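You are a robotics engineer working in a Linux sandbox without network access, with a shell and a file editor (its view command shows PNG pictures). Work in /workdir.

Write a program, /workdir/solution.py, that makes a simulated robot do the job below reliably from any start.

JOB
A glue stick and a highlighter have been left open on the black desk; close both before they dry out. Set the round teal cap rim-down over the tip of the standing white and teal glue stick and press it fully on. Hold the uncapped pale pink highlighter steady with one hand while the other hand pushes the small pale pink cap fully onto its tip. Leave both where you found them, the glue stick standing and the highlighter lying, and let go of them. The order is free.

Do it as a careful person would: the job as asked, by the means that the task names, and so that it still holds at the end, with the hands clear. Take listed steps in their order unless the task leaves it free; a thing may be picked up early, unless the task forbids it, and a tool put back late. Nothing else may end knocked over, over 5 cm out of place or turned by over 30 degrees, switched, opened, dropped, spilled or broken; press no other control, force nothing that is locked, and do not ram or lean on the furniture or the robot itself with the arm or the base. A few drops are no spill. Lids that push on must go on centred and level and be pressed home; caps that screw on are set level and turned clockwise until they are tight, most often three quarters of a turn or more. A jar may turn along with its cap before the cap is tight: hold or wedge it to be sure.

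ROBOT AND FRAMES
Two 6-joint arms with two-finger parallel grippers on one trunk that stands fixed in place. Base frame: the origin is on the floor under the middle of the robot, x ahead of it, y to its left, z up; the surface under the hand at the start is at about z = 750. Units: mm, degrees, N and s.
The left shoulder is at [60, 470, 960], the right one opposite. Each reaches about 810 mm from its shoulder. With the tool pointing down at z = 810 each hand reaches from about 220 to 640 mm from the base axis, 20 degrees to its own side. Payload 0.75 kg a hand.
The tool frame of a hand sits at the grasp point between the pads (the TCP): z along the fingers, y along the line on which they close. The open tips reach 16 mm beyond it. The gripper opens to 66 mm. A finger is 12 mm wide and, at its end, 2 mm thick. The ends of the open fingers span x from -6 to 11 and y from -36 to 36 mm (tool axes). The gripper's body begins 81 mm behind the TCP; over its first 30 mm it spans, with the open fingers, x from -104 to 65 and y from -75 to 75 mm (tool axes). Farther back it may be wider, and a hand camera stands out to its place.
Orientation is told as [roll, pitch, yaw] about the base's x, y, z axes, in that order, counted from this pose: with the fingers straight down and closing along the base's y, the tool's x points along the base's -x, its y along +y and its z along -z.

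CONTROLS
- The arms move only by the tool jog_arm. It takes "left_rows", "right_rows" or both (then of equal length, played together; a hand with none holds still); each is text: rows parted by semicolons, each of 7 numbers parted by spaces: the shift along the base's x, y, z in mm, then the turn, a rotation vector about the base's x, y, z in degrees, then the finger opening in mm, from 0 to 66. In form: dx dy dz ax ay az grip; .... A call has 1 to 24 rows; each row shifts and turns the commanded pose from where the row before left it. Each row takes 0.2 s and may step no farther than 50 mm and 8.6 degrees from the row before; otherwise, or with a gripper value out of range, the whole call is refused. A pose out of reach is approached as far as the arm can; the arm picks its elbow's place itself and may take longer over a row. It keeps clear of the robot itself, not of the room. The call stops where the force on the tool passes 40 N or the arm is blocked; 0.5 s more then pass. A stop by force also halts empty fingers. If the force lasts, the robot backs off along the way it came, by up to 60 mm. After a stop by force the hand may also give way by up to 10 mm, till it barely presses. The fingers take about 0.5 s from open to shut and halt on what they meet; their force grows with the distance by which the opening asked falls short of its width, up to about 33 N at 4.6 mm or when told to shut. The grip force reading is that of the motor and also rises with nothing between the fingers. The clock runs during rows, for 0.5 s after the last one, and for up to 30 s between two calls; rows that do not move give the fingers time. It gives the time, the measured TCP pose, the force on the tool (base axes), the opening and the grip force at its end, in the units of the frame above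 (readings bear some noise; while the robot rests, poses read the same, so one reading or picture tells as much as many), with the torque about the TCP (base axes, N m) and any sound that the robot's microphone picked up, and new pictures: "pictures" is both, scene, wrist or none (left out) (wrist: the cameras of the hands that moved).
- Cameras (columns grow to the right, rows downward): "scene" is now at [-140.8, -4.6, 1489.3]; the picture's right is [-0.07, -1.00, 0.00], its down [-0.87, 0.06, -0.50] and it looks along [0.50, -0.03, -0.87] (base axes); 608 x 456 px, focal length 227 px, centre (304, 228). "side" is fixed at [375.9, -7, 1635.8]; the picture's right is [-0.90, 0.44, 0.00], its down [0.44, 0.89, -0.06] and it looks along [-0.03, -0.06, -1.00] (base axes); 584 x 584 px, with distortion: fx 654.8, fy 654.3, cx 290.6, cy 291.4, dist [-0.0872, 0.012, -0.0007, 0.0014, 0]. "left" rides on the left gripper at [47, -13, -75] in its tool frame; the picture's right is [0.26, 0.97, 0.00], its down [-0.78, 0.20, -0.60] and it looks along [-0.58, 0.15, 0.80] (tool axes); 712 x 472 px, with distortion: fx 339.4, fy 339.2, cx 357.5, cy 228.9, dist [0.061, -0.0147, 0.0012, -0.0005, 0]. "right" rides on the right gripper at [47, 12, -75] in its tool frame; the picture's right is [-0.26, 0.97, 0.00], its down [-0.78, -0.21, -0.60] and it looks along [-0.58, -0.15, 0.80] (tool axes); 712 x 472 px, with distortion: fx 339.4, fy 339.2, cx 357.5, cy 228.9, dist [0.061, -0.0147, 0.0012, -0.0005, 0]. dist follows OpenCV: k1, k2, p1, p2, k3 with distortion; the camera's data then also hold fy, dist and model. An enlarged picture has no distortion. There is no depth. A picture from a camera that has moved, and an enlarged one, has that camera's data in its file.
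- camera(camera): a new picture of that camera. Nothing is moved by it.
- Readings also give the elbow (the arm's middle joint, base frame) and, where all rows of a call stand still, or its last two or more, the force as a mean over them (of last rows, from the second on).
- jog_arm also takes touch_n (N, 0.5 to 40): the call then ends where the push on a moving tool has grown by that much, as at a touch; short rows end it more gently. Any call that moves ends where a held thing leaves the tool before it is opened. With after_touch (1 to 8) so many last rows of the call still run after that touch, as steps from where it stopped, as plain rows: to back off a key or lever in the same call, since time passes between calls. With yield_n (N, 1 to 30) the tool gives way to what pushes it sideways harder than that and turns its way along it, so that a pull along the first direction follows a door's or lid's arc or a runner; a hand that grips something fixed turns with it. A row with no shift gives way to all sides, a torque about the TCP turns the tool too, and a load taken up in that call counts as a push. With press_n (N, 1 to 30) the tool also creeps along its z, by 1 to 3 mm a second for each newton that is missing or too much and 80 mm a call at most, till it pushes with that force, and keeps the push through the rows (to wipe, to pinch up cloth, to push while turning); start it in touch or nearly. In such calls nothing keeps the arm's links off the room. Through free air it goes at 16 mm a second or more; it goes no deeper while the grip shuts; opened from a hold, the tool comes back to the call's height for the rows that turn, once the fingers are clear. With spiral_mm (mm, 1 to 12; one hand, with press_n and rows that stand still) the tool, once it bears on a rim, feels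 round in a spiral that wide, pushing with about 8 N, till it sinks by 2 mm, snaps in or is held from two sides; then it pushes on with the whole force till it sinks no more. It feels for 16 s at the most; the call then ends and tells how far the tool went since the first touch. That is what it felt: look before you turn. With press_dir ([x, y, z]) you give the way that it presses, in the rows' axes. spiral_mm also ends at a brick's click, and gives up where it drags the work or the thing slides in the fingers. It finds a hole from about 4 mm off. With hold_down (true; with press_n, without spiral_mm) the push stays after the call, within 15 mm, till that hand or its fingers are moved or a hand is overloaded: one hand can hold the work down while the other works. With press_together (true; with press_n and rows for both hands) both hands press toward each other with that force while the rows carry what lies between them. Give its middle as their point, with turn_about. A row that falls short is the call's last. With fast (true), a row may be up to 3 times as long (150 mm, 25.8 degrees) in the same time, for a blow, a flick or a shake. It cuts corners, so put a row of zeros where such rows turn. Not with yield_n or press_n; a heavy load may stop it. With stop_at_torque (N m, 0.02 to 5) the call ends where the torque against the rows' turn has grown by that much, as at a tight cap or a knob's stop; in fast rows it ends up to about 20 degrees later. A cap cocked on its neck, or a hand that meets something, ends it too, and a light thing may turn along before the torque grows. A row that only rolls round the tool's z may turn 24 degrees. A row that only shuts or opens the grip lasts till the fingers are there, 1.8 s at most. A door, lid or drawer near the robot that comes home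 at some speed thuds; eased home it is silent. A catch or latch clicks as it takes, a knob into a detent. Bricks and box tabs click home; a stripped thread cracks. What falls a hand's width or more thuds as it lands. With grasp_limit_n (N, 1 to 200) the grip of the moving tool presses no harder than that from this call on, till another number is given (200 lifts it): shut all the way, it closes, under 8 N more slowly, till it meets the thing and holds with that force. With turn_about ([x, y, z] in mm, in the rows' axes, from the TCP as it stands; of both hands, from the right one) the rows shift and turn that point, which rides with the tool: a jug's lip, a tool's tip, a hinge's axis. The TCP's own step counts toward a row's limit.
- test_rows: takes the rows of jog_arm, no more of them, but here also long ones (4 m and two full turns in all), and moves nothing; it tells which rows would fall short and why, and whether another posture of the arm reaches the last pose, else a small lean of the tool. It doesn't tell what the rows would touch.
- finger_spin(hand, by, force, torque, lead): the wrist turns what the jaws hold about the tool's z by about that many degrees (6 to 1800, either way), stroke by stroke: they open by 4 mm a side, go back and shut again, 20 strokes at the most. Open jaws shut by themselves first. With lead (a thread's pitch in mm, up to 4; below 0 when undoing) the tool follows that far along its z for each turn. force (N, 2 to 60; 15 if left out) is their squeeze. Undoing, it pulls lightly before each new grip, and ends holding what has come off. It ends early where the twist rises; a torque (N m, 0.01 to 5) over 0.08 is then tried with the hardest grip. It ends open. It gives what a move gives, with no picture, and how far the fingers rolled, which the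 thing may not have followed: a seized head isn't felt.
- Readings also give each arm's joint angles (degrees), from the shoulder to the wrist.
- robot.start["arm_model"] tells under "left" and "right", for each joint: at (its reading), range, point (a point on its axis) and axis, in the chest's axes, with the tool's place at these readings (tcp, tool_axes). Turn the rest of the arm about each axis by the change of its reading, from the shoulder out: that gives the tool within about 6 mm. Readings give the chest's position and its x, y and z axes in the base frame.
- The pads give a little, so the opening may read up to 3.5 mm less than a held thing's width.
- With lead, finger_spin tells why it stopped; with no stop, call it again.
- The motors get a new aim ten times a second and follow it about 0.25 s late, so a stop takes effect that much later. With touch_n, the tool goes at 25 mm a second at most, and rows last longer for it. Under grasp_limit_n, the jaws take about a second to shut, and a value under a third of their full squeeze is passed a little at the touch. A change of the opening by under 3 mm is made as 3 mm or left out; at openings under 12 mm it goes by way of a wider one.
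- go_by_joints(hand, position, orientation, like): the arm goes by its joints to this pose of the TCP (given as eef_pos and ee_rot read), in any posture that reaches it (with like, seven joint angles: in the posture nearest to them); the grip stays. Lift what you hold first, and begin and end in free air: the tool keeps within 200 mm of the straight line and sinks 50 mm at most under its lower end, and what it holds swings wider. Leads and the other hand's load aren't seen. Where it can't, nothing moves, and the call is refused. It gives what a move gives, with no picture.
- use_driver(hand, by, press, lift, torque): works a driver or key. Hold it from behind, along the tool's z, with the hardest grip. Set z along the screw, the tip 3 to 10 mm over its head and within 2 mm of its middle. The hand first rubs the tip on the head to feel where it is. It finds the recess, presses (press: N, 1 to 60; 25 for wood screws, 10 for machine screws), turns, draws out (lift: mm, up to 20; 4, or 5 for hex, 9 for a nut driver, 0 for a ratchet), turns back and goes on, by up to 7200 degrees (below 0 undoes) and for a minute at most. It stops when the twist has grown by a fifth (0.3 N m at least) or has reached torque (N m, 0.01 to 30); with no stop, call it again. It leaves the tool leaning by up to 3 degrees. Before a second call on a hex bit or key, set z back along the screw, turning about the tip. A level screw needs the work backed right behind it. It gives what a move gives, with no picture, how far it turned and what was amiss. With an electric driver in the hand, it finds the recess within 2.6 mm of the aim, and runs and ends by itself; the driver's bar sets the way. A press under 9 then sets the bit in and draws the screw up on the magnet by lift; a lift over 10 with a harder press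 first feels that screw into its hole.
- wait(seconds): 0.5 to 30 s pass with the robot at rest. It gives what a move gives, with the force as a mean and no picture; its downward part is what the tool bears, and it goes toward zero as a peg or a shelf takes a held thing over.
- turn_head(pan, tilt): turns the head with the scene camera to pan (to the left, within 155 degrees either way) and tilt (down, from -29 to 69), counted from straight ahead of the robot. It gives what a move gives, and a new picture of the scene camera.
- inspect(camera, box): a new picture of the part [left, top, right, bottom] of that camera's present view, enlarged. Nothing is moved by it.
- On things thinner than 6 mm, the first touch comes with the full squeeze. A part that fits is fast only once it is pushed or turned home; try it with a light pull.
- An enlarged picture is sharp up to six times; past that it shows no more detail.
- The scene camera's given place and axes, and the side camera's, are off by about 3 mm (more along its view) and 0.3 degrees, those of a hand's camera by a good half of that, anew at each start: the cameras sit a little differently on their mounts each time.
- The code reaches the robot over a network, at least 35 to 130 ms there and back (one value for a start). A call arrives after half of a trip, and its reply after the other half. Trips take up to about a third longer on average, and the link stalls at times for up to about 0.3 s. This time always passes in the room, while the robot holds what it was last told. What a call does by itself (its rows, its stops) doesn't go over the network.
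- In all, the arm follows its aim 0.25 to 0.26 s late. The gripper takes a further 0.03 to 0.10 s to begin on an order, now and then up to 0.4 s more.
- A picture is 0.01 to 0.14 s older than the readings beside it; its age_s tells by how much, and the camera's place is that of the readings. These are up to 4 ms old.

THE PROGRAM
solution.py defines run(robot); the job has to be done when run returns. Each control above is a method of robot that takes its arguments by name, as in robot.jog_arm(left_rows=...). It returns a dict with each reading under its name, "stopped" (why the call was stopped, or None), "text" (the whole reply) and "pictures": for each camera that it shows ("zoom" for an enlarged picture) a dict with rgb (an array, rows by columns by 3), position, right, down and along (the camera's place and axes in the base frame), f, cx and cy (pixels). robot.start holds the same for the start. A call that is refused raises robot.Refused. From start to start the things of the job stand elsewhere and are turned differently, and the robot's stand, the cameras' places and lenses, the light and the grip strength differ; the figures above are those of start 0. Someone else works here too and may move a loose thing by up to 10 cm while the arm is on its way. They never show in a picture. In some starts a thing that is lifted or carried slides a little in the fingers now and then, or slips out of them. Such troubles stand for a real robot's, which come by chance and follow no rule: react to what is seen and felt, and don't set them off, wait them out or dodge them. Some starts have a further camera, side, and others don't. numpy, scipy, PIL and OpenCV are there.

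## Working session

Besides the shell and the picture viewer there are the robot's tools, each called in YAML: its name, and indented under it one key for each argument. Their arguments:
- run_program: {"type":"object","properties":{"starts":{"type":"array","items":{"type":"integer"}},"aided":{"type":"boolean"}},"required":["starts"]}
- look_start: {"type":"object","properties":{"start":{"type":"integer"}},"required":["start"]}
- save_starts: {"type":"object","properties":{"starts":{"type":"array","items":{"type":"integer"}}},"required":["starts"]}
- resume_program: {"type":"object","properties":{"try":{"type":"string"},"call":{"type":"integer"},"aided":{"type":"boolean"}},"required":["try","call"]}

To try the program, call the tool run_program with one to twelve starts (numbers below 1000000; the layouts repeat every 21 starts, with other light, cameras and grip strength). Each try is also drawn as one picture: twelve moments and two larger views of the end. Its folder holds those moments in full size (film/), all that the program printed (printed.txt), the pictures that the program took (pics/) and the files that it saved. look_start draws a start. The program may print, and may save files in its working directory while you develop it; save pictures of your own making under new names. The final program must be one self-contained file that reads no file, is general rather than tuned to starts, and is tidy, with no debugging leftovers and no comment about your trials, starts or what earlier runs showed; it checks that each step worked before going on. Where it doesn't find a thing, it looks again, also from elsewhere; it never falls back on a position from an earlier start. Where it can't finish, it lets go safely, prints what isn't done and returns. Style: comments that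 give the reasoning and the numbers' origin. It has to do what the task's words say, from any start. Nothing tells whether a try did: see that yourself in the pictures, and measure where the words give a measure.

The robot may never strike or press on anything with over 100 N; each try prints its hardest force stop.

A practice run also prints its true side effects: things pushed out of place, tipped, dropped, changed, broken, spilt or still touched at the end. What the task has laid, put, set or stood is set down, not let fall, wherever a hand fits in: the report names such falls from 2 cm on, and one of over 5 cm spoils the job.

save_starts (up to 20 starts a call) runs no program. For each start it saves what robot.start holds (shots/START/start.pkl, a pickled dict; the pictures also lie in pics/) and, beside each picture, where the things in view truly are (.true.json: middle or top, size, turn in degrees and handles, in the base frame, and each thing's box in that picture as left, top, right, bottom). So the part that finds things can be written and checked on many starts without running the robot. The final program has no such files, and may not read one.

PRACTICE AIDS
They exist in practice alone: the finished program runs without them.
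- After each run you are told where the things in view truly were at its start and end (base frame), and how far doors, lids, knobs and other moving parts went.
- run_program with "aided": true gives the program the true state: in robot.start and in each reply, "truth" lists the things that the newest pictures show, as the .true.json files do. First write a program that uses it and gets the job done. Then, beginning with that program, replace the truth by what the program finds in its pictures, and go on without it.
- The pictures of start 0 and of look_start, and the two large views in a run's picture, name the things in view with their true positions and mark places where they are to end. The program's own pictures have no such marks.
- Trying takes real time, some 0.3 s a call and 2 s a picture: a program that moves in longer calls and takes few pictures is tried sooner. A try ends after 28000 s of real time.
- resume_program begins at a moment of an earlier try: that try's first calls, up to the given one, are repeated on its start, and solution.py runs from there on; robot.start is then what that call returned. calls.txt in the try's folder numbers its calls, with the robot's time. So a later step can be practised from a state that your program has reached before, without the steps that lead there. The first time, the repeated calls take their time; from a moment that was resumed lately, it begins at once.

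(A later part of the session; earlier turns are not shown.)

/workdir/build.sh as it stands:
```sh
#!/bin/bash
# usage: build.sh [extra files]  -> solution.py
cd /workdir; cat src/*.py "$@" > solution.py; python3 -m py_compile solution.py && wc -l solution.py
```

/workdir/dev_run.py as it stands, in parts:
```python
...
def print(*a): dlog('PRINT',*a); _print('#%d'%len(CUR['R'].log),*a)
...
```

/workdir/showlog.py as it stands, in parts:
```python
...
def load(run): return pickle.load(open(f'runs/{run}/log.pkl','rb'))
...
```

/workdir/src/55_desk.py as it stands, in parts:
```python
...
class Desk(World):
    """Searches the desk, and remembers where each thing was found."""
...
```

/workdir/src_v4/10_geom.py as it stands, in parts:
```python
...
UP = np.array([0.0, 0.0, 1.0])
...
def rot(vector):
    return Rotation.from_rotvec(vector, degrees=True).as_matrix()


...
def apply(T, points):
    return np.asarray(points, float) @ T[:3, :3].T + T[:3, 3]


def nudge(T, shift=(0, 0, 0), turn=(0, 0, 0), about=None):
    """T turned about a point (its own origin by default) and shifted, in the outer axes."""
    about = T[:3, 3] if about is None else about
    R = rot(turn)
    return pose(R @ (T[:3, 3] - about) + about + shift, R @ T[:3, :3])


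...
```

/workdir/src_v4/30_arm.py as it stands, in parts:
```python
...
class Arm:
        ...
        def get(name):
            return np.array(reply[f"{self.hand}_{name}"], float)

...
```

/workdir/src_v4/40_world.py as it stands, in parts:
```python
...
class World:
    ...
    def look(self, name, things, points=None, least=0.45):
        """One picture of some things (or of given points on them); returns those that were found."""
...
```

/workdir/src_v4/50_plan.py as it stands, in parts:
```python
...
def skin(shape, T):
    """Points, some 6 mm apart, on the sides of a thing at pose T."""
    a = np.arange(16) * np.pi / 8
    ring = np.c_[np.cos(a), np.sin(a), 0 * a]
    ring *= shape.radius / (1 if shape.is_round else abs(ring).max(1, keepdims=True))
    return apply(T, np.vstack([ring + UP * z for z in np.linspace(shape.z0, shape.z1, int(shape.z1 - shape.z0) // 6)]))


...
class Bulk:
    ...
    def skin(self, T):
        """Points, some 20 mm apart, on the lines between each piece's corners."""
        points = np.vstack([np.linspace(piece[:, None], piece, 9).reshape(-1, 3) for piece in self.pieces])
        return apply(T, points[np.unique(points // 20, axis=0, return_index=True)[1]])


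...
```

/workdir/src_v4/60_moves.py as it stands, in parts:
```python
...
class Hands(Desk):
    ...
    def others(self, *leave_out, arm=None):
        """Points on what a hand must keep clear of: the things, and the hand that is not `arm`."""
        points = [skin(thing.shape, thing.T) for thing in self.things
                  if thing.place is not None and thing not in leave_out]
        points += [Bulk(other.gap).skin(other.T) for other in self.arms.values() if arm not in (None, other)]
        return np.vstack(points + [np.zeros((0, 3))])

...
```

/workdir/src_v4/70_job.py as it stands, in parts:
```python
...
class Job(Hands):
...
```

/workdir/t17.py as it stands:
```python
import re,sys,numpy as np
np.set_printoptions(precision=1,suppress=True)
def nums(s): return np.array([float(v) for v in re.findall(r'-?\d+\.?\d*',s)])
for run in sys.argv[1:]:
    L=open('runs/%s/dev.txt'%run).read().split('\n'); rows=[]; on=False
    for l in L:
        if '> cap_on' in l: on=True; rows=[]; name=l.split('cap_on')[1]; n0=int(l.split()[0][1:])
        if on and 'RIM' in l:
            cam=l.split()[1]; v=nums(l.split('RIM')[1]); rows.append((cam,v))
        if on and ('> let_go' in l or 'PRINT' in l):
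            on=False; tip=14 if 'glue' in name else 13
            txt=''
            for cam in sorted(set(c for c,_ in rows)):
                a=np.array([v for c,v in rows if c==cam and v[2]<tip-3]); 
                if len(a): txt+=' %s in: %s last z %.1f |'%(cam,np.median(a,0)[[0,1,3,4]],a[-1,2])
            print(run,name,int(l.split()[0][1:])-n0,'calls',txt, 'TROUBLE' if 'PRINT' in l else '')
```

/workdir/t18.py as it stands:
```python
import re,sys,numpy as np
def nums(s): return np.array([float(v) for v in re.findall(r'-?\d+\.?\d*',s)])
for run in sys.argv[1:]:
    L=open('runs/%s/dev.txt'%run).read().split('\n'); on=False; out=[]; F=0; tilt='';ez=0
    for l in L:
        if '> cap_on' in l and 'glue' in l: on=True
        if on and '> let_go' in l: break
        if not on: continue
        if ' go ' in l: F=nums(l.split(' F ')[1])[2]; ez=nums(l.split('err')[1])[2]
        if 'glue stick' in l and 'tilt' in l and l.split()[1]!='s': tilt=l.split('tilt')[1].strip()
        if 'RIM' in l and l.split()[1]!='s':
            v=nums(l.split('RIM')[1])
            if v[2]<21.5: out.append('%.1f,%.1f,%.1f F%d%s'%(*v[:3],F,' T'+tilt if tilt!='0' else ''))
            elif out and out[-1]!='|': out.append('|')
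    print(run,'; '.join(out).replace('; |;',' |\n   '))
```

```bash
cd /workdir && python3 t17.py $(cd runs; ls -d 023_* 025_* 027_*) && python3 t18.py 027_start22 027_start26 025_start25
```

```text
023_start11  left glue stick 205 calls  l in: [-0.5  0.6 -0.2  0. ] last z 0.1 | 
023_start11  left highlighter 27 calls  l in: [ 0.6 -0.7 -0.4 -0.1] last z -1.1 | 
023_start12  left glue stick 44 calls  l in: [-0.7 -0.1  0.   0. ] last z 0.5 | 
023_start12  left highlighter 37 calls  l in: [-0.1  0.5 -0.1  0.1] last z 0.5 | 
023_start13  left glue stick 102 calls  l in: [0.  0.2 0.  0.1] last z 0.1 | 
023_start13  left highlighter 32 calls  l in: [ 0.1 -0.3 -0.1 -0.1] last z -0.0 | 
023_start14  left glue stick 212 calls  l in: [ 0.2 -0.1  0.1 -0.2] last z -0.0 | 
023_start14  left highlighter 35 calls  l in: [ 0.2 -0.1  0.  -0.2] last z -0.1 | 
023_start15  right glue stick 97 calls  r in: [-0.6 -1.1 -0.1 -0.2] last z 1.1 | 
023_start15  left highlighter 29 calls  l in: [ 0.1  0.3 -0.1 -0.2] last z -0.1 | 
023_start7  left glue stick 38 calls  l in: [-0.7  0.1  0.  -0.1] last z 1.7 | 
023_start7  left highlighter 33 calls  l in: [ 0.   0.2 -0.2  0.3] last z 0.8 | 
025_start16  left glue stick 60 calls  l in: [-0.2 -0.5  0.1  0.1] last z 0.9 | 
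025_start16  left highlighter 32 calls  l in: [-0.1 -0.2  0.1  0. ] last z 0.9 | 
025_start17  left glue stick 45 calls  l in: [-0.6 -0.1  0.   0.1] last z 1.5 | 
025_start17  left highlighter 38 calls  l in: [ 0.4  0.   0.1 -0.3] last z 1.2 | 
025_start18  left glue stick 42 calls  l in: [ 0.3  1.1 -0.2 -0.6] last z 1.3 | 
025_start18  left highlighter 27 calls  l in: [ 0.  -0.8 -0.1  0.2] last z 1.0 | 
025_start19  right glue stick 16 calls  TROUBLE
025_start19  left glue stick 41 calls  l in: [ 0.6  1.7 -0.3 -0.6] last z 0.8 | 
025_start19  left highlighter 27 calls  l in: [-0.1  0.   0.3 -0.1] last z 1.3 | 
025_start20  right glue stick 36 calls  r in: [-0.4 -0.4  0.  -0.1] last z 0.9 | 
025_start20  left highlighter 33 calls  l in: [ 0.3  0.2  0.  -0.3] last z 2.6 | 
025_start21  left glue stick 120 calls  l in: [-0.2  0.5 -0.1 -0.1] last z 1.3 | 
025_start21  left highlighter 33 calls  l in: [ 0.  -0.1  0.1 -0.2] last z 1.5 | 
025_start22  left glue stick 45 calls  l in: [-0.2  0.6 -0.1  0. ] last z 1.2 | 
025_start22  left highlighter 29 calls  l in: [-0.5  2.5  1.1 -6.1] last z -17.0 | TROUBLE
025_start22  right highlighter 0 calls  TROUBLE
025_start22  right highlighter 0 calls  TROUBLE
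025_start25  left glue stick 271 calls  l in: [-1.6  0.7  0.3 -0.3] last z 0.9 | 
025_start25  left highlighter 32 calls  l in: [ 0.1  0.1 -0.1  0.3] last z 0.7 | 
027_start21  left glue stick 67 calls  l in: [-0.8  0.4  0.   0.2] last z 1.4 | 
027_start21  left highlighter 34 calls  l in: [ 0.1 -0.7  0.1  0.3] last z 0.8 | 
027_start22  left glue stick 98 calls  l in: [0.1 0.1 0.  0. ] last z 1.1 | 
027_start22  left highlighter 39 calls  l in: [ 0.1  0.  -0.1  0.2] last z 2.0 | 
027_start23  right glue stick 67 calls  r in: [ 0.   0.2  0.2 -0.1] last z 1.1 | 
027_start23  left highlighter 32 calls  l in: [ 0.1 -0.9 -0.1  0. ] last z 1.2 | 
027_start24  right glue stick 33 calls  r in: [ 0.8  0.3 -0.1 -0.3] last z 1.6 | 
027_start24  left highlighter 34 calls  l in: [ 0.   0.6 -0.5  0.2] last z 1.2 | 
027_start26  left glue stick 84 calls  l in: [-0.4 -0.3  0.  -0.1] last z 1.2 | 
027_start26  left highlighter 28 calls  l in: [ 0.1  0.7 -0.4  0. ] last z 1.8 | 
027_start27  left glue stick 29 calls  l in: [-0.3 -0.1  0.2  0.2] last z 0.0 | 
027_start27  left highlighter 32 calls  l in: [ 0.1  0.1  0.  -0.1] last z 0.8 | 
027_start22 -1.4,-1.2,19.5 F6; -0.5,-0.8,19.3 F8 T1; 0.2,-1.3,18.8 F8 T1; -0.0,-2.4,19.0 F10 T1 |
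    0.2,3.0,20.8 F3; -1.7,-0.6,19.4 F4; -0.1,-1.8,18.8 F5 T2; -0.2,-1.5,18.6 F7 T2; -0.5,-1.4,18.6 F6 T2 |
    -1.5,0.3,19.3 F4 T1; -1.8,0.9,19.6 F2; -1.1,0.7,19.3 F6 T1; -0.7,-0.5,18.6 F6 T2 |
    0.3,1.4,19.6 F5; 0.6,0.1,19.1 F6 T1; 1.0,-1.1,18.9 F8 T2; 0.8,-0.9,18.9 F8 T2 |
    0.5,0.5,20.4 F4; 0.7,-0.4,17.5 F5; 0.2,0.8,13.3 F5; 0.1,-0.1,9.8 F5; -1.0,0.3,6.0 F5; -0.2,0.4,1.7 F6; 0.2,0.1,1.5 F6; 0.3,-0.4,1.1 F14
027_start26 0.2,-1.4,21.2 F4; 0.8,-1.2,19.9 F5; 0.6,-1.3,19.8 F9; 0.8,-1.5,19.8 F10 |
    -0.3,-1.5,21.1 F5; 0.9,-1.4,19.5 F8 T1; 0.8,-2.4,19.4 F11 T1; 0.4,-2.2,19.5 F8 T1 |
    -0.2,-0.2,20.0 F4 T1; 0.1,-0.1,20.0 F6 T1; 0.4,-0.4,19.6 F6 T2; -0.4,0.8,8.4 F2; -0.5,-0.3,3.6 F5; 0.8,-1.3,1.3 F12 T2; 0.9,-1.1,1.2 F12 T2; -0.4,0.2,1.2 F14
025_start25 -0.7,0.9,19.2 F5 T1; -0.1,0.3,18.8 F6 T2; 0.2,0.1,18.5 F7 T3; 0.6,-0.0,18.3 F10 T3 |
    1.1,0.8,19.9 F6 T1; 1.5,0.7,19.8 F6; 1.9,0.0,19.6 F12 T1; 1.4,0.1,19.4 F11 T1 |
    -1.1,2.8,20.1 F0; 1.1,1.2,19.4 F7 T1; 0.8,0.1,19.3 F8 T2; 0.4,-0.5,19.2 F9 T3 |
    0.2,0.7,20.7 F-6; 1.8,-1.2,20.2 F4; 1.9,-1.8,19.7 F9 T1; 1.8,-1.3,19.7 F7 |
    -1.2,1.4,19.7 F4; -0.9,0.8,19.4 F8 T1; 0.1,0.3,18.7 F11 T2; 0.4,0.1,18.6 F12 T2 |
    -0.9,1.4,20.2 F-5 |
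    -0.8,-1.0,19.8 F5; 0.0,-1.0,19.7 F6 T1; -0.5,-1.2,19.8 F10; -1.8,3.7,19.7 F1; -0.8,0.7,20.9 F-4; 0.5,0.6,19.5 F3; 1.0,-0.3,19.1 F6 T1; 0.5,-0.9,19.0 F6 T2 |
    0.4,1.3,19.5 F6 T1; 0.7,1.0,19.4 F6 T1; 0.3,-0.4,19.2 F7 T2; 0.1,-1.1,18.9 F11 T3 |
    2.1,-0.9,19.8 F6; 2.5,-1.7,19.8 F9 T1; 2.1,-1.3,19.8 F10 T1; 1.2,-0.8,20.0 F13 T2 |
    -0.8,0.7,19.9 F3; -0.7,0.6,19.5 F7; 0.8,-0.2,18.4 F9 T2; 0.3,-0.5,18.6 F9 T2 |
    -0.3,-1.0,21.3 F3; 0.7,-1.2,19.5 F8 T1; 0.7,-1.5,19.5 F10 T1; 0.3,-1.4,19.3 F10; -1.2,3.1,20.6 F1 |
    -1.2,2.9,19.8 F-5 |
    1.6,1.1,19.6 F7 T1; 2.1,0.4,19.6 F10 T1; 1.7,0.1,19.6 F10 T1; 2.0,1.1,19.7 F10 |
    -0.9,1.5,19.5 F3; -1.1,1.0,19.6 F7 T1; -0.5,0.1,18.9 F8 T2; -0.2,-1.0,18.5 F9 T4 |
    2.6,-0.9,21.2 F4; 2.9,-1.6,19.8 F7 T1; 2.5,-1.3,19.5 F6; 2.7,-1.3,19.7 F12 |
    -0.8,2.3,20.0 F6; -0.4,1.3,19.2 F6 T1; -0.2,0.3,18.9 F8 T2; -0.3,0.8,19.0 F10 T2; -2.0,-2.1,21.3 F0; 0.8,-0.5,21.3 F-4 |
    1.6,-0.5,19.6 F6; 1.7,-0.8,19.5 F8 T1; -1.6,0.5,12.0 F2 T1; -1.8,0.8,2.9 F7 T2; -1.6,0.7,2.7 F7 T2; -0.1,0.3,0.9 F16
```

```bash
cd /workdir && cat > t37.py <<'EOF'
import pickle,glob,numpy as np,sys
for d in sorted(sum([glob.glob('runs/%s*'%a) for a in sys.argv[1:]],[])):
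    try: st,log=pickle.load(open(d+'/log.pkl','rb'))
    except Exception as e: continue
    last={}; out=[]
    for i,(_,r) in enumerate([('',st)]+log):
        for t in r.get('truth') or []:
            c=np.array(t['centre']); n=t['name']
            if n in last and np.linalg.norm(c-last[n][1])>8 and abs(c[2]-last[n][1][2])<2:
                hands=min(np.linalg.norm(np.array(r[h+'_eef_pos'])-c) for h in('left','right')) if 'left_eef_pos' in r else -1
                gaps=[r.get(h+'_finger_gap') for h in('left','right')]
                if c[2]<800 and (hands>60 or hands<0): out.append('%s #%d-%d %s->%s'%(n,last[n][0],i,last[n][1],c))
            last[n]=(i,c)
    print(d[5:],out[:4])
EOF
python3 t37.py 01 020 021 022 023 025 027; du -sh runs; df -h /workdir | tail -1
```

```text
010_start0 []
011_start0 []
012_start0 []
013_start0 []
014_start0 []
015_start0 []
016_start0 []
017_start0 []
018_start1 []
018_start2 []
019_start1 []
020_start1 []
020_start4 []
021_start3 []
021_start5 []
021_start6 []
021_start7 []
021_start8 []
021_start9 []
022_start10 []
022_start7 []
022_start8 []
022_start9 []
023_start11 []
023_start12 []
023_start13 []
023_start14 []
023_start15 []
023_start7 []
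025_start16 []
025_start17 []
025_start18 []
025_start19 []
025_start20 []
025_start21 ['highlighter #208-209 [ 364. -117.  756.]->[ 372. -110.  756.]']
025_start22 ['highlighter #194-195 [330. -76. 756.]->[346. -61. 756.]']
025_start25 []
027_start21 []
027_start22 []
027_start23 []
027_start24 []
027_start26 []
027_start27 ['highlighter #161-162 [ 293. -115.  756.]->[ 299. -108.  756.]']
9.2G	runs
/dev/vda        252G   11G   71G  14% /
```

```bash
cd /workdir && cat > dev_move.py <<'EOF'


# ---- dev: pretend that things were moved, by shifting the belief
_round=Job.look_round; _watch=Desk.watch
def dev_round(W):
    _round(W)
    rng=CUR.setdefault('mrng',np.random.default_rng(int(abs(W.arms['left'].rest.sum())*10)))
    todo=CUR.setdefault('todo',[W.teal_cap,W.stick,W.pink_cap,W.pen]); CUR['skip']=None
    stage=[t for t in todo if (t in (W.teal_cap,W.stick))==(W.stick not in W.closed)]
    if stage and stage[0].place is not None:
        t=stage[0]; todo.remove(t)
        for _ in range(200):
            d=rot(UP*rng.uniform(0,360))@[rng.uniform(30,100),0,0]; T=nudge(t.place,d)
            if np.linalg.norm(skin(t.shape,T)[::5,None]-W.others(t)[::3],axis=2).min()>25 and apply(T,t.shape.middle)[0]>280: break
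        t.place=T; W.home[t]=T; late=rng.random()<LATE; CUR['skip']=t if late else None
        print('SHIFT',t.name,np.round(d),'late' if late else '')
def dev_watch(W):
    t=CUR.get('skip')
    if t is None: return _watch(W)
    keep=W.things; W.things=[x for x in keep if x is not t]+[t]; place=t.place; look=W.look
    W.look=lambda name,things,*a,**k: things if things==[t] else look(name,things,*a,**k)
    try: _watch(W)
    finally: W.things=keep; del W.look
Job.look_round=dev_round; Desk.watch=dev_watch; LATE=0.5
EOF
./build.sh dev_run.py dev_move.py
```

```text
1605 solution.py
```

run_program:
  starts: [28,29,30,31]
  aided: true

```text
start 28: the program ran to its end; ended at 287 s after 277 calls; force stops 0; side effects: none; picture: runs/028_start28/film.png
truly, at the start (base frame, mm): glue stick middle [396.0, -3.0, 791.0], turned -84.0 degrees; highlighter middle [258.0, -81.0, 756.0], turned -45.0 degrees; highlighter cap middle [311.0, -71.0, 768.0], turned -135.0 degrees; bead bracelet middle [450.0, -200.0, 755.0], turned -135.0 degrees; reading sticker middle [504.0, -158.0, 750.0], turned -135.0 degrees; flower ruler middle [442.0, -266.0, 751.0], turned -134.0 degrees; review notepad middle [372.0, -305.0, 752.0], turned -134.0 degrees; glue stick cap middle [417.0, 78.0, 767.0], turned -135.0 degrees; bouquet sticker middle [502.0, -241.0, 750.0], turned -135.0 degrees; blossom note pack middle [556.0, -105.0, 751.0], turned -135.0 degrees; library card sticker middle [542.0, -203.0, 750.0], turned -135.0 degrees; dark rose sticker middle [470.0, -349.0, 750.0], turned -135.0 degrees; coffee sticker middle [599.0, -146.0, 751.0], turned -135.0 degrees; chilli sticker sheet middle [296.0, -395.0, 750.0], its own corners [[275.0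, -289.0, 750.0], [189.0, -377.0, 751.0], [318.0, -501.0, 750.0], [404.0, -413.0, 750.0]], 100% lying open; potion sticker middle [596.0, -220.0, 750.0], turned -135.0 degrees; cushion sticker middle [441.0, -387.0, 750.0], turned -135.0 degrees
truly, at the end (base frame, mm): glue stick middle [396.0, -2.0, 791.0], turned -86.0 degrees; highlighter middle [258.0, -80.0, 756.0], turned -45.0 degrees; review notepad middle [372.0, -305.0, 752.0], turned -134.0 degrees; chilli sticker sheet middle [296.0, -395.0, 750.0], its own corners [[275.0, -289.0, 750.0], [189.0, -377.0, 751.0], [318.0, -501.0, 750.0], [404.0, -413.0, 750.0]], 100% lying open; tube cap middle [281.0, -457.0, 764.0], turned 42.0 degrees; flower ruler middle [442.0, -266.0, 751.0], turned -134.0 degrees; cushion sticker middle [441.0, -387.0, 750.0], turned -135.0 degrees; hand cream tube middle [318.0, -499.0, 760.0], turned 42.0 degrees; eye patch sachet middle [201.0, -463.0, 754.0], turned -130.0 degrees; dark rose sticker middle [470.0, -349.0, 750.0], turned -135.0 degrees; bead bracelet middle [450.0, -200.0, 755.0], turned -135.0 degrees; tweezer arm middle [468.0, -443.0, 754.0], turned to -0.0 degrees (shut 0.0, open 3.0); tweezers middle [469.0, -449.0, 751.0], turned -42.0 degrees; rose bookmark middle [459.0, -469.0, 751.0], its own corners [[415.0, -401.0, 751.0], [387.0, -431.0, 750.0], [503.0, -536.0, 750.0], [530.0, -506.0, 750.0]], 100% lying open; bouquet sticker middle [502.0, -241.0, 750.0], turned -135.0 degrees; index tab pack middle [416.0, -520.0, 751.0], turned -136.0 degrees
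truly, parts that move: tweezer arm turns from 0 (shut) to 3 (open) degrees: -0 at the start, -0 to -0 on the way, -0 at the end; ink pad lid turns from 0 (shut) to 180 (open) degrees: 180 at the start, 180 to 180 on the way, 180 at the end
#11 SHIFT teal cap [ 77. -44.   0.] 
#19 Beginning anew: the teal cap has been moved.
#28 SHIFT glue stick [ -7. -34.   0.] 
#34 Beginning anew: the glue stick has been moved.
#111 SHIFT pink cap [ 84. -27.   0.] 
#119 Beginning anew: the pink cap has been moved.
#127 SHIFT highlighter [ 96. -22.   0.] late
#136 Beginning anew: the highlighter has been moved.
real 475s cpu 117s

start 29: the program ran to its end; ended at 397 s after 379 calls; force stops 0; side effects: none; picture: runs/028_start29/film.png
truly, at the start (base frame, mm): glue stick middle [436.0, -18.0, 791.0], turned 130.0 degrees; highlighter middle [364.0, -116.0, 756.0], turned -45.0 degrees; highlighter cap middle [417.0, -106.0, 768.0], turned -135.0 degrees; glue stick cap middle [523.0, 42.0, 767.0], turned -135.0 degrees; review notepad middle [478.0, -340.0, 752.0], turned -134.0 degrees; bead bracelet middle [556.0, -236.0, 755.0], turned -135.0 degrees; flower ruler middle [548.0, -302.0, 751.0], turned -134.0 degrees; chilli sticker sheet middle [402.0, -430.0, 750.0], its own corners [[381.0, -324.0, 750.0], [295.0, -413.0, 751.0], [424.0, -537.0, 750.0], [510.0, -448.0, 750.0]], 100% lying open; reading sticker middle [610.0, -194.0, 750.0], turned -135.0 degrees; tube cap middle [387.0, -492.0, 764.0], turned 42.0 degrees; bouquet sticker middle [608.0, -277.0, 750.0], turned -135.0 degrees; dark rose sticker middle [576.0, -384.0, 750.0], turned -135.0 degrees; cushion sticker middle [547.0, -422.0, 750.0], turned -135.0 degrees; eye patch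 sachet middle [307.0, -498.0, 754.0], turned -130.0 degrees; library card sticker middle [648.0, -239.0, 750.0], turned -135.0 degrees; blossom note pack middle [662.0, -140.0, 751.0], turned -135.0 degrees
truly, at the end (base frame, mm): glue stick middle [437.0, -19.0, 791.0], turned 129.0 degrees; highlighter middle [365.0, -116.0, 756.0], turned -45.0 degrees; chilli sticker sheet middle [402.0, -430.0, 750.0], its own corners [[381.0, -324.0, 750.0], [295.0, -413.0, 751.0], [424.0, -537.0, 750.0], [510.0, -448.0, 750.0]], 100% lying open; tube cap middle [387.0, -492.0, 764.0], turned 42.0 degrees; eye patch sachet middle [307.0, -498.0, 754.0], turned -130.0 degrees; review notepad middle [478.0, -340.0, 752.0], turned -134.0 degrees; hand cream tube middle [424.0, -534.0, 760.0], turned 42.0 degrees; flower ruler middle [548.0, -302.0, 751.0], turned -134.0 degrees; face mask sachet middle [251.0, -568.0, 751.0], turned -133.0 degrees; cushion sticker middle [547.0, -422.0, 750.0], turned -135.0 degrees; bead bracelet middle [556.0, -236.0, 755.0], turned -135.0 degrees; lip mask sachet middle [394.0, -584.0, 752.0], turned -134.0 degrees; glue stick cap middle [437.0, -19.0, 830.0], turned -122.0 degrees; dark rose sticker middle [576.0, -384.0, 750.0], turned -135.0 degrees; highlighter cap middle [416.0, -65.0, 756.0], turned -47.0 degrees; index tab pack middle [522.0, -556.0, 751.0], turned -136.0 degrees
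truly, parts that move: ink pad lid turns from 0 (shut) to 180 (open) degrees: 180 at the start, 180 to 180 on the way, 180 at the end
#11 SHIFT teal cap [10. 97.  0.] 
#19 Beginning anew: the teal cap has been moved.
#28 SHIFT glue stick [ 20. -66.   0.] 
#35 Beginning anew: the glue stick has been moved.
#178 SHIFT pink cap [-13. -69.   0.] 
#186 Beginning anew: the pink cap has been moved.
#194 SHIFT highlighter [ 44. -68.   0.] late
#202 Beginning anew: the highlighter has been moved.
real 639s cpu 165s

start 30: the program ran to its end; ended at 298 s after 300 calls; force stops 0; side effects: none; picture: runs/028_start30/film.png
truly, at the start (base frame, mm): glue stick middle [531.0, -23.0, 791.0], turned -115.0 degrees; highlighter middle [329.0, -81.0, 756.0], turned -45.0 degrees; glue stick cap middle [488.0, 78.0, 767.0], turned -135.0 degrees; highlighter cap middle [382.0, -71.0, 768.0], turned -135.0 degrees; review notepad middle [443.0, -305.0, 752.0], turned -134.0 degrees; bead bracelet middle [520.0, -200.0, 755.0], turned -135.0 degrees; flower ruler middle [513.0, -266.0, 751.0], turned -134.0 degrees; chilli sticker sheet middle [367.0, -395.0, 750.0], its own corners [[345.0, -289.0, 750.0], [260.0, -377.0, 751.0], [389.0, -501.0, 750.0], [474.0, -413.0, 750.0]], 100% lying open; reading sticker middle [574.0, -158.0, 750.0], turned -135.0 degrees; blossom note pack middle [626.0, -104.0, 751.0], turned -135.0 degrees; bouquet sticker middle [573.0, -241.0, 750.0], turned -135.0 degrees
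truly, at the end (base frame, mm): glue stick middle [534.0, -27.0, 791.0], turned -114.0 degrees; highlighter middle [331.0, -79.0, 756.0], turned -45.0 degrees; chilli sticker sheet middle [367.0, -395.0, 750.0], its own corners [[345.0, -289.0, 750.0], [260.0, -377.0, 751.0], [389.0, -501.0, 750.0], [474.0, -413.0, 750.0]], 100% lying open; tube cap middle [351.0, -457.0, 764.0], turned 42.0 degrees; eye patch sachet middle [272.0, -463.0, 754.0], turned -130.0 degrees; review notepad middle [443.0, -305.0, 752.0], turned -134.0 degrees; hand cream tube middle [388.0, -499.0, 760.0], turned 42.0 degrees; cushion sticker middle [511.0, -387.0, 750.0], turned -135.0 degrees; flower ruler middle [513.0, -266.0, 751.0], turned -134.0 degrees; face mask sachet middle [216.0, -533.0, 751.0], turned -133.0 degrees; lip mask sachet middle [359.0, -549.0, 752.0], turned -134.0 degrees; dark rose sticker middle [540.0, -349.0, 750.0], turned -135.0 degrees; bead bracelet middle [520.0, -200.0, 755.0], turned -135.0 degrees; index tab pack middle [487.0, -520.0, 751.0], turned -136.0 degrees; tweezer arm middle [538.0, -443.0, 754.0], turned to -0.0 degrees (shut 0.0, open 3.0); tweezers middle [540.0, -449.0, 751.0], turned -42.0 degrees
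truly, parts that move: tweezer arm turns from 0 (shut) to 3 (open) degrees: -0 at the start, -0 to -0 on the way, -0 at the end; ink pad lid turns from 0 (shut) to 180 (open) degrees: 180 at the start, 180 to 180 on the way, 180 at the end
#11 SHIFT teal cap [-38. -18.   0.] 
#20 Beginning anew: the teal cap has been moved.
#29 SHIFT glue stick [-62.  -2.   0.] late
#35 Beginning anew: the glue stick has been moved.
#128 SHIFT pink cap [  2. -73.   0.] 
#141 Beginning anew: the pink cap is not where it was.
#149 SHIFT highlighter [-22.  53.   0.] late
#158 Beginning anew: the highlighter has been moved.
real 481s cpu 97s

start 31: the program ran to its end; ended at 151 s after 177 calls; force stops 0; side effects: glue stick tipped; glue stick was pushed out of place; picture: runs/028_start31/film.png
truly, at the start (base frame, mm): glue stick middle [393.0, 37.0, 791.0], turned -98.0 degrees; highlighter middle [364.0, -116.0, 756.0], turned -45.0 degrees; highlighter cap middle [417.0, -106.0, 768.0], turned -135.0 degrees; glue stick cap middle [523.0, 42.0, 767.0], turned -135.0 degrees; bead bracelet middle [556.0, -236.0, 755.0], turned -135.0 degrees; review notepad middle [478.0, -340.0, 752.0], turned -134.0 degrees; flower ruler middle [548.0, -302.0, 751.0], turned -134.0 degrees; reading sticker middle [610.0, -194.0, 750.0], turned -135.0 degrees; bouquet sticker middle [608.0, -277.0, 750.0], turned -135.0 degrees; chilli sticker sheet middle [402.0, -430.0, 750.0], its own corners [[381.0, -324.0, 750.0], [295.0, -413.0, 751.0], [424.0, -537.0, 750.0], [510.0, -448.0, 750.0]], 100% lying open; blossom note pack middle [662.0, -140.0, 751.0], turned -135.0 degrees; library card sticker middle [648.0, -239.0, 750.0], turned -135.0 degrees; dark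 rose sticker middle [576.0, -384.0, 750.0], turned -135.0 degrees; cushion sticker middle [547.0, -422.0, 750.0], turned -135.0 degrees; tube cap middle [387.0, -492.0, 764.0], turned 42.0 degrees; eye patch sachet middle [307.0, -498.0, 754.0], turned -130.0 degrees
truly, at the end (base frame, mm): glue stick middle [525.0, 47.0, 762.0], turned -118.0 degrees; highlighter middle [364.0, -116.0, 756.0], turned -45.0 degrees; glue stick cap middle [559.0, 29.0, 762.0], turned -118.0 degrees; highlighter cap middle [417.0, -106.0, 768.0], turned -135.0 degrees; blossom note pack middle [662.0, -140.0, 751.0], turned -135.0 degrees; torn sticker middle [719.0, -51.0, 750.0], turned -123.0 degrees; reading sticker middle [610.0, -194.0, 750.0], turned -135.0 degrees; bead bracelet middle [556.0, -236.0, 755.0], turned -135.0 degrees; chilli sticker sheet middle [402.0, -430.0, 750.0], its own corners [[381.0, -324.0, 750.0], [295.0, -413.0, 751.0], [424.0, -537.0, 750.0], [510.0, -448.0, 750.0]], 100% lying open; coffee sticker middle [705.0, -181.0, 751.0], turned -135.0 degrees; tube cap middle [387.0, -492.0, 764.0], turned 42.0 degrees; eye patch sachet middle [307.0, -498.0, 754.0], turned -130.0 degrees; review notepad middle [478.0, -340.0, 752.0], turned -134.0 degrees; library card sticker middle [648.0, -239.0, 750.0], turned -135.0 degrees; gift box middle [834.0, 7.0, 798.0], turned -135.0 degrees; box lid middle [834.0, 7.0, 847.0], turned -135.0 degrees
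truly, parts that move: tweezer arm turns from 0 (shut) to 3 (open) degrees: -0 at the start, -0 to -0 on the way, -0 at the end
#11 SHIFT teal cap [-41. -18.   0.] late
#20 Beginning anew: the teal cap has been moved.
#30 SHIFT glue stick [-44.  15.   0.] 
#36 Beginning anew: the glue stick has been moved.
#111 Beginning anew: the teal cap does not snap home.
#121 While letting go: the left hand is held up on its way.
#138 While letting go: the left hand is held up on its way.
#155 While letting go: the left hand is held up on its way.
#165 While letting go: the left hand is held up on its way.
#177 Not done: the glue stick is not closed.
#177 Not done: the highlighter is not closed.
real 267s cpu 49s
```

```bash
cd /workdir && cut -c1-185 runs/028_start31/dev.txt | sed 's/  */ /g' | awk -F'[# ]' '$2>=84 && $2<=125'
```

```text
#84 l teal cap ok 0.84 n100 [-0. -0. -0.1] [-0.4 5.1 -2.7] doubt [0.5 0.8] err [ 4.5 1.5 -0.4] tilt 0
#84 l glue stick ok 0.94 n100 [ 0. -0.7 -0.7] [ 0.2 4.6 -2.4] doubt [2.7 0.6] err [ 4.4 1.6 -0. ] tilt 0
#84 l RIM [ 0.4 -0.1 28.5] tilt [-0. -0.1]
#85 l go [401.8 35.3 867.2] err [ 1.5 0. 2.7 -0. -0.2 0.4] F [ 5.6 -8.9 1.6] gap 23.9 rim [ 1.5 0. 27.1] 
#86 l teal cap ok 0.77 n100 [-0. -0. 0.2] [ 0.8 -2.2 1.2] doubt [0.4 0.6] err [ 4.9 2.3 -0.4] tilt 0
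#86 l glue stick ok 0.95 n100 [ 0.1 -0.1 -0.1] [ 0.5 -0.8 0.4] doubt [1.2 0.4] err [ 4.4 1.6 -0. ] tilt 0
#86 l RIM [ 0.3 -0.3 27.3] tilt [-0.1 0.1]
#87 l go [400.4 33.7 865.9] err [ 0.2 -1.6 2.5 -0.5 -0.2 -0.3] F [-2.7 0.9 4.5] gap 23.9 rim [ 0.3 -1.8 25.8] 
#88 l teal cap ok 0.88 n100 [-0. 0. -0.2] [ 0.1 -0.3 0.1] doubt [0.3 0.5] err [4.3 2. 0. ] tilt 0
#88 l glue stick ok 0.95 n100 [-0.1 -0.4 0. ] [ 0.9 -4.9 2.6] doubt [1.4 0.4] err [ 4.4 1.6 -0. ] tilt 0
#88 l RIM [-1. -1.6 25.9] tilt [-0.1 0.5]
#89 l go [401.1 35. 862.6] err [ 0.9 -0.3 0.6 -0.2 0. 0.1] F [-2.6 4.3 3.9] gap 23.9 rim [ 0.9 -0.4 22.5] 
#90 l teal cap ok 0.87 n100 [-0. 0. -0.1] [-1. 8.7 -4.6] doubt [0.3 0.4] err [4. 2.1 0.4] tilt 0
#90 l glue stick ok 0.95 n100 [-0.1 0.1 0.1] [ 0.7 -4.2 2.2] doubt [1.2 0.4] err [ 4.4 1.6 -0. ] tilt 0
#90 l RIM [-0.6 -0.4 22.9] tilt [0.1 0.3]
#91 l go [402.1 34.4 859.5] err [ 1.9 -0.8 0.5 -0.2 -0.2 0. ] F [ 0.1 -0.8 6.1] gap 23.9 rim [ 2. -0.9 19.4] 
#92 l teal cap ok 0.80 n100 [-0. 0. -0.1] [ 0.6 -5. 2.7] doubt [0.2 0.4] err [4.3 1.5 0. ] tilt 0
#92 l glue stick ok 0.94 n100 [0.1 0.2 0.4] [ 1. -5.7 3.1] doubt [1.3 0.4] err [ 4.5 2.6 -0. ] tilt 1
#92 l RIM [ 0.6 -1. 19.5] tilt [-0.2 0.3]
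#93 l go [401.6 34.9 855.7] err [ 1.3 -0.2 0.1 -0.2 0. -0.2] F [ 1. -3. 5.8] gap 23.9 rim [ 1.3 -0.2 15.6] 
#94 l teal cap ok 0.79 n100 [-0. 0. 0.1] [ 2.8 -20.9 11.1] doubt [0.2 0.4] err [3.8 2.3 0.1] tilt 0
#94 l glue stick ok 0.95 n100 [-0. -0.3 0.2] [-0. -1.4 0.8] doubt [1.4 0.4] err [ 4.5 1.6 -0. ] tilt 0
#94 l RIM [ 0.4 -0.2 16.1] tilt [0. 0.2]
#95 l go [400.9 35.3 852. ] err [ 0.6 0.1 -0.2 -0.2 -0.1 0.3] F [ 2.8 -2.2 5.1] gap 23.9 rim [ 0.7 0. 11.9] 
#96 l teal cap ok 0.75 n100 [-0.1 0. 0.1] [-0.9 9. -4.8] doubt [0.2 0.4] err [4. 1.3 0.1] tilt 0
#96 l glue stick ok 0.95 n100 [ 0. -0.4 0.3] [ 0.2 -1.2 0.7] doubt [1.6 0.4] err [ 4.5 1.5 -0. ] tilt 0
#96 l RIM [-0.5 -0.2 12.1] tilt [-0.1 0.3]
#97 l go [400.2 36.7 845.7] err [-0.1 1.6 -2.5 0.4 0.2 0.2] F [-10.1 12.2 2.7] gap 23.9 rim [-0.2 1.7 5.7] 
#98 l teal cap ok 0.87 n100 [-0. 0. -0.4] [ 0.8 -5.5 2.9] doubt [0.2 0.3] err [4.2 1.7 0.2] tilt 0
#98 l glue stick ok 0.95 n100 [0. 0.1 0.3] [-0.9 0.1 -0.1] doubt [1.3 0.4] err [ 4.3 1.7 -0. ] tilt 1
#98 l RIM [-1.2 1.1 6.2] tilt [ 0.4 -0.5]
#99 l go [401.7 35.9 841.7] err [ 1.7 0.5 -0.6 -0.1 -0.2 0.1] F [ 2.1 -2.2 6. ] gap 23.9 rim [1.8 0.5 1.6] 
#100 l teal cap ok 0.71 n100 [-0. 0. 0.1] [-0.4 3.8 -2. ] doubt [0.2 0.3] err [4.8 1.8 0.3] tilt 0
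#100 l glue stick ok 0.96 n100 [0.1 0.5 0.4] [-0.1 0.7 -0.3] doubt [1.7 0.4] err [ 4.4 1.7 -0. ] tilt 0
#100 l RIM [0.1 0.3 1.7] tilt [-0.2 0.1]
#101 l teal cap ok 0.78 n100 [-0. -0. -0.1] [ 2.7 -21.5 11.4] doubt [0.2 0.3] err [ 4.5 2. -0.1] tilt 0
#101 l glue stick ok 0.95 n100 [ 0.1 -0.1 0.1] [-0. 0.4 -0.2] doubt [0.7 0.3] err [ 4.4 1.7 -0. ] tilt 0
#101 l RIM [0.2 0.2 1.7] tilt [-0.2 0.1]
#102 l go [401.3 35.8 841.2] err [ 1.2 0.3 1.1 -0.1 -0.1 -0.2] F [-7. 9. 11.2] gap 23.9 rim [1.3 0.3 1.1] push [ 0. -0. -5.]
#103 l teal cap ok 0.71 n100 [-0. -0. 0.] [-1.5 12.8 -6.8] doubt [0.2 0.3] err [ 4.3 1.9 -0.3] tilt 0
#103 l glue stick ok 0.96 n100 [-0.1 -0.2 0.1] [ 0. -0.2 0.1] doubt [0.7 0.3] err [ 4.4 1.7 -0. ] tilt 0
#103 l RIM [0. 0.2 1.5] tilt [-0.1 0.2]
#104 l go [400.9 35.8 841. ] err [ 0.8 0.4 0.9 0. -0.2 -0.3] F [ 7.8 -8.5 16.7] gap 23.9 rim [0.9 0.4 0.9] push [ 0. -0. -9.]
#105 l teal cap ok 0.70 n100 [ 0. 0.1 -0.2] [-0.5 4.7 -2.3] doubt [0.2 0.3] err [ 3.9 1.8 -0.4] tilt 0
#105 l glue stick ok 0.96 n100 [-0.1 0.1 -0. ] [ 0.2 -1.7 0.9] doubt [0.6 0.3] err [ 4.4 1.7 -0. ] tilt 0
#105 l RIM [-0.3 0.2 1.3] tilt [-0.2 -0.1]
#106 l go [400.2 36.2 840.6] err [ 0.2 0.8 0.5 0.1 -0.2 -0. ] F [ 7.8 -11.2 20. ] gap 23.9 rim [0.2 0.9 0.5] push [ 0. -0. -13.]
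#107 l teal cap ok 0.65 n100 [ 0. 0.4 -0. ] [ 0.1 -0.6 0.7] doubt [0.2 0.3] err [ 3.9 2.6 -0.4] tilt 1
#107 l glue stick ok 0.97 n100 [ 0.1 -0.8 -0.3] [-0. -0.3 0.1] doubt [0.8 0.3] err [ 4.3 1.7 -0.1] tilt 1
#107 l RIM [-0.9 0.7 0.9] tilt [-0.1 -0.2]
#108 l go [399.4 37.2 839.3] err [-0.5 1.7 -0.7 0.2 0.1 0.4] F [ 4.1 -5.3 23.3] gap 23.9 rim [-0.6 1.8 -0.7] push [ 0. -0. -17.]
#109 l teal cap NO 0.66 n100 [-0.2 1.6 0. ] [-0.9 1.9 -1.2] doubt [0.2 0.3] err [ 4.4 2.3 -1.4] tilt 1
#109 l glue stick ok 0.94 n100 [-0.1 0.3 -0.3] [-0.7 -1.3 0.5] doubt [1. 0.3] err [ 5.2 0.9 -0. ] tilt 1
#109 l RIM [-1.6 1.3 -0.7] tilt [ 0.3 -0.3]
#110 l go [396.2 39.6 834. ] err [-3.6 3.9 -6. 1. 0.7 0.3] F [ 6.4 -8.8 26.8] gap 23.8 rim [-4. 4.4 -5.8] push [ 0.1 -0.1 -21. ]
#111 l teal cap ok 0.64 n101 [-1.2 6.6 -3.9] [-3.9 4.2 -3.4] doubt [0.2 0.3] err [2.3 3.5 1.4] tilt 3
#111 l glue stick ok 0.63 n100 [-0.3 -0.7 -0.7] [-0.8 4.2 -3. ] doubt [1.3 0.4] err [ 7.2 -0.1 -1. ] tilt 3
#111 l RIM [-4.8 3.7 2.8] tilt [-1.6 1.2]
#111 PRINT Beginning anew: the teal cap does not snap home.
#111 > recover
#111 > survey
#113 > put_back left
#113 > bring left
#113 > travel left
#114 l go [398.6 38.6 910.1] err [ 3. -0.6 -4.9 0.4 -0.1 0.1] F [-0.4 -0.3 -9.3] gap 23.8 
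#115 l swung [530.4 37.1 880.9] q [44.4 47.1 54.3 -3.7 53.3 16.7] off [-0.5 0.9 -2.1 -1.3 2.7 -3.3] t 107.5
#115 > watch
#116 s glue stick NO 0.00 n100 [0. 0. 0.] [0. 0. 0.] doubt [1.5 0.4] err [-126.8 7.9 -47. ] tilt 2
#118 s highlighter ok 0.95 n100 [-0. 0. -2.1] [-0.7 -0.2 0.3] doubt [1.4 0.2] err [4.1 1.5 0.1] tilt 90
#119 s pink cap ok 0.93 n100 [ 0.1 0.1 -0.6] [-0.3 -0.3 -0.4] doubt [1.4 2.4] err [ 3.8 1.7 -0.1] tilt 0
#120 l teal cap ok 0.57 n100 [-0.5 1. -0.3] [-1.3 0.1 -1.7] doubt [1.1 1.1] err [2.3 6.8 2.4] tilt 2
#120 > lower left
#121 l go [540.5 31.8 831.9] err [ 7.6 -9.7 42.6 -3.3 -3.5 -0.4] F [-1.6 1.4 22.6] gap 23.9 
#121 PRINT While letting go: the left hand is held up on its way.
#121 > survey
#123 > put_back left
#123 > bring left
#123 > travel left
#124 l swung [529.8 42.3 834.3] q [44.6 51.6 54.1 -6.5 53. 22. ] off [-0.3 1.4 -3. -1. 3.1 -3.5] t 113.8
#124 > watch
#125 s glue stick NO 0.00 n100 [0. 0. 0.] [0. 0. 0.] doubt [1.4 0.4] err [-120.8 -6.1 -3.1] tilt 11
```

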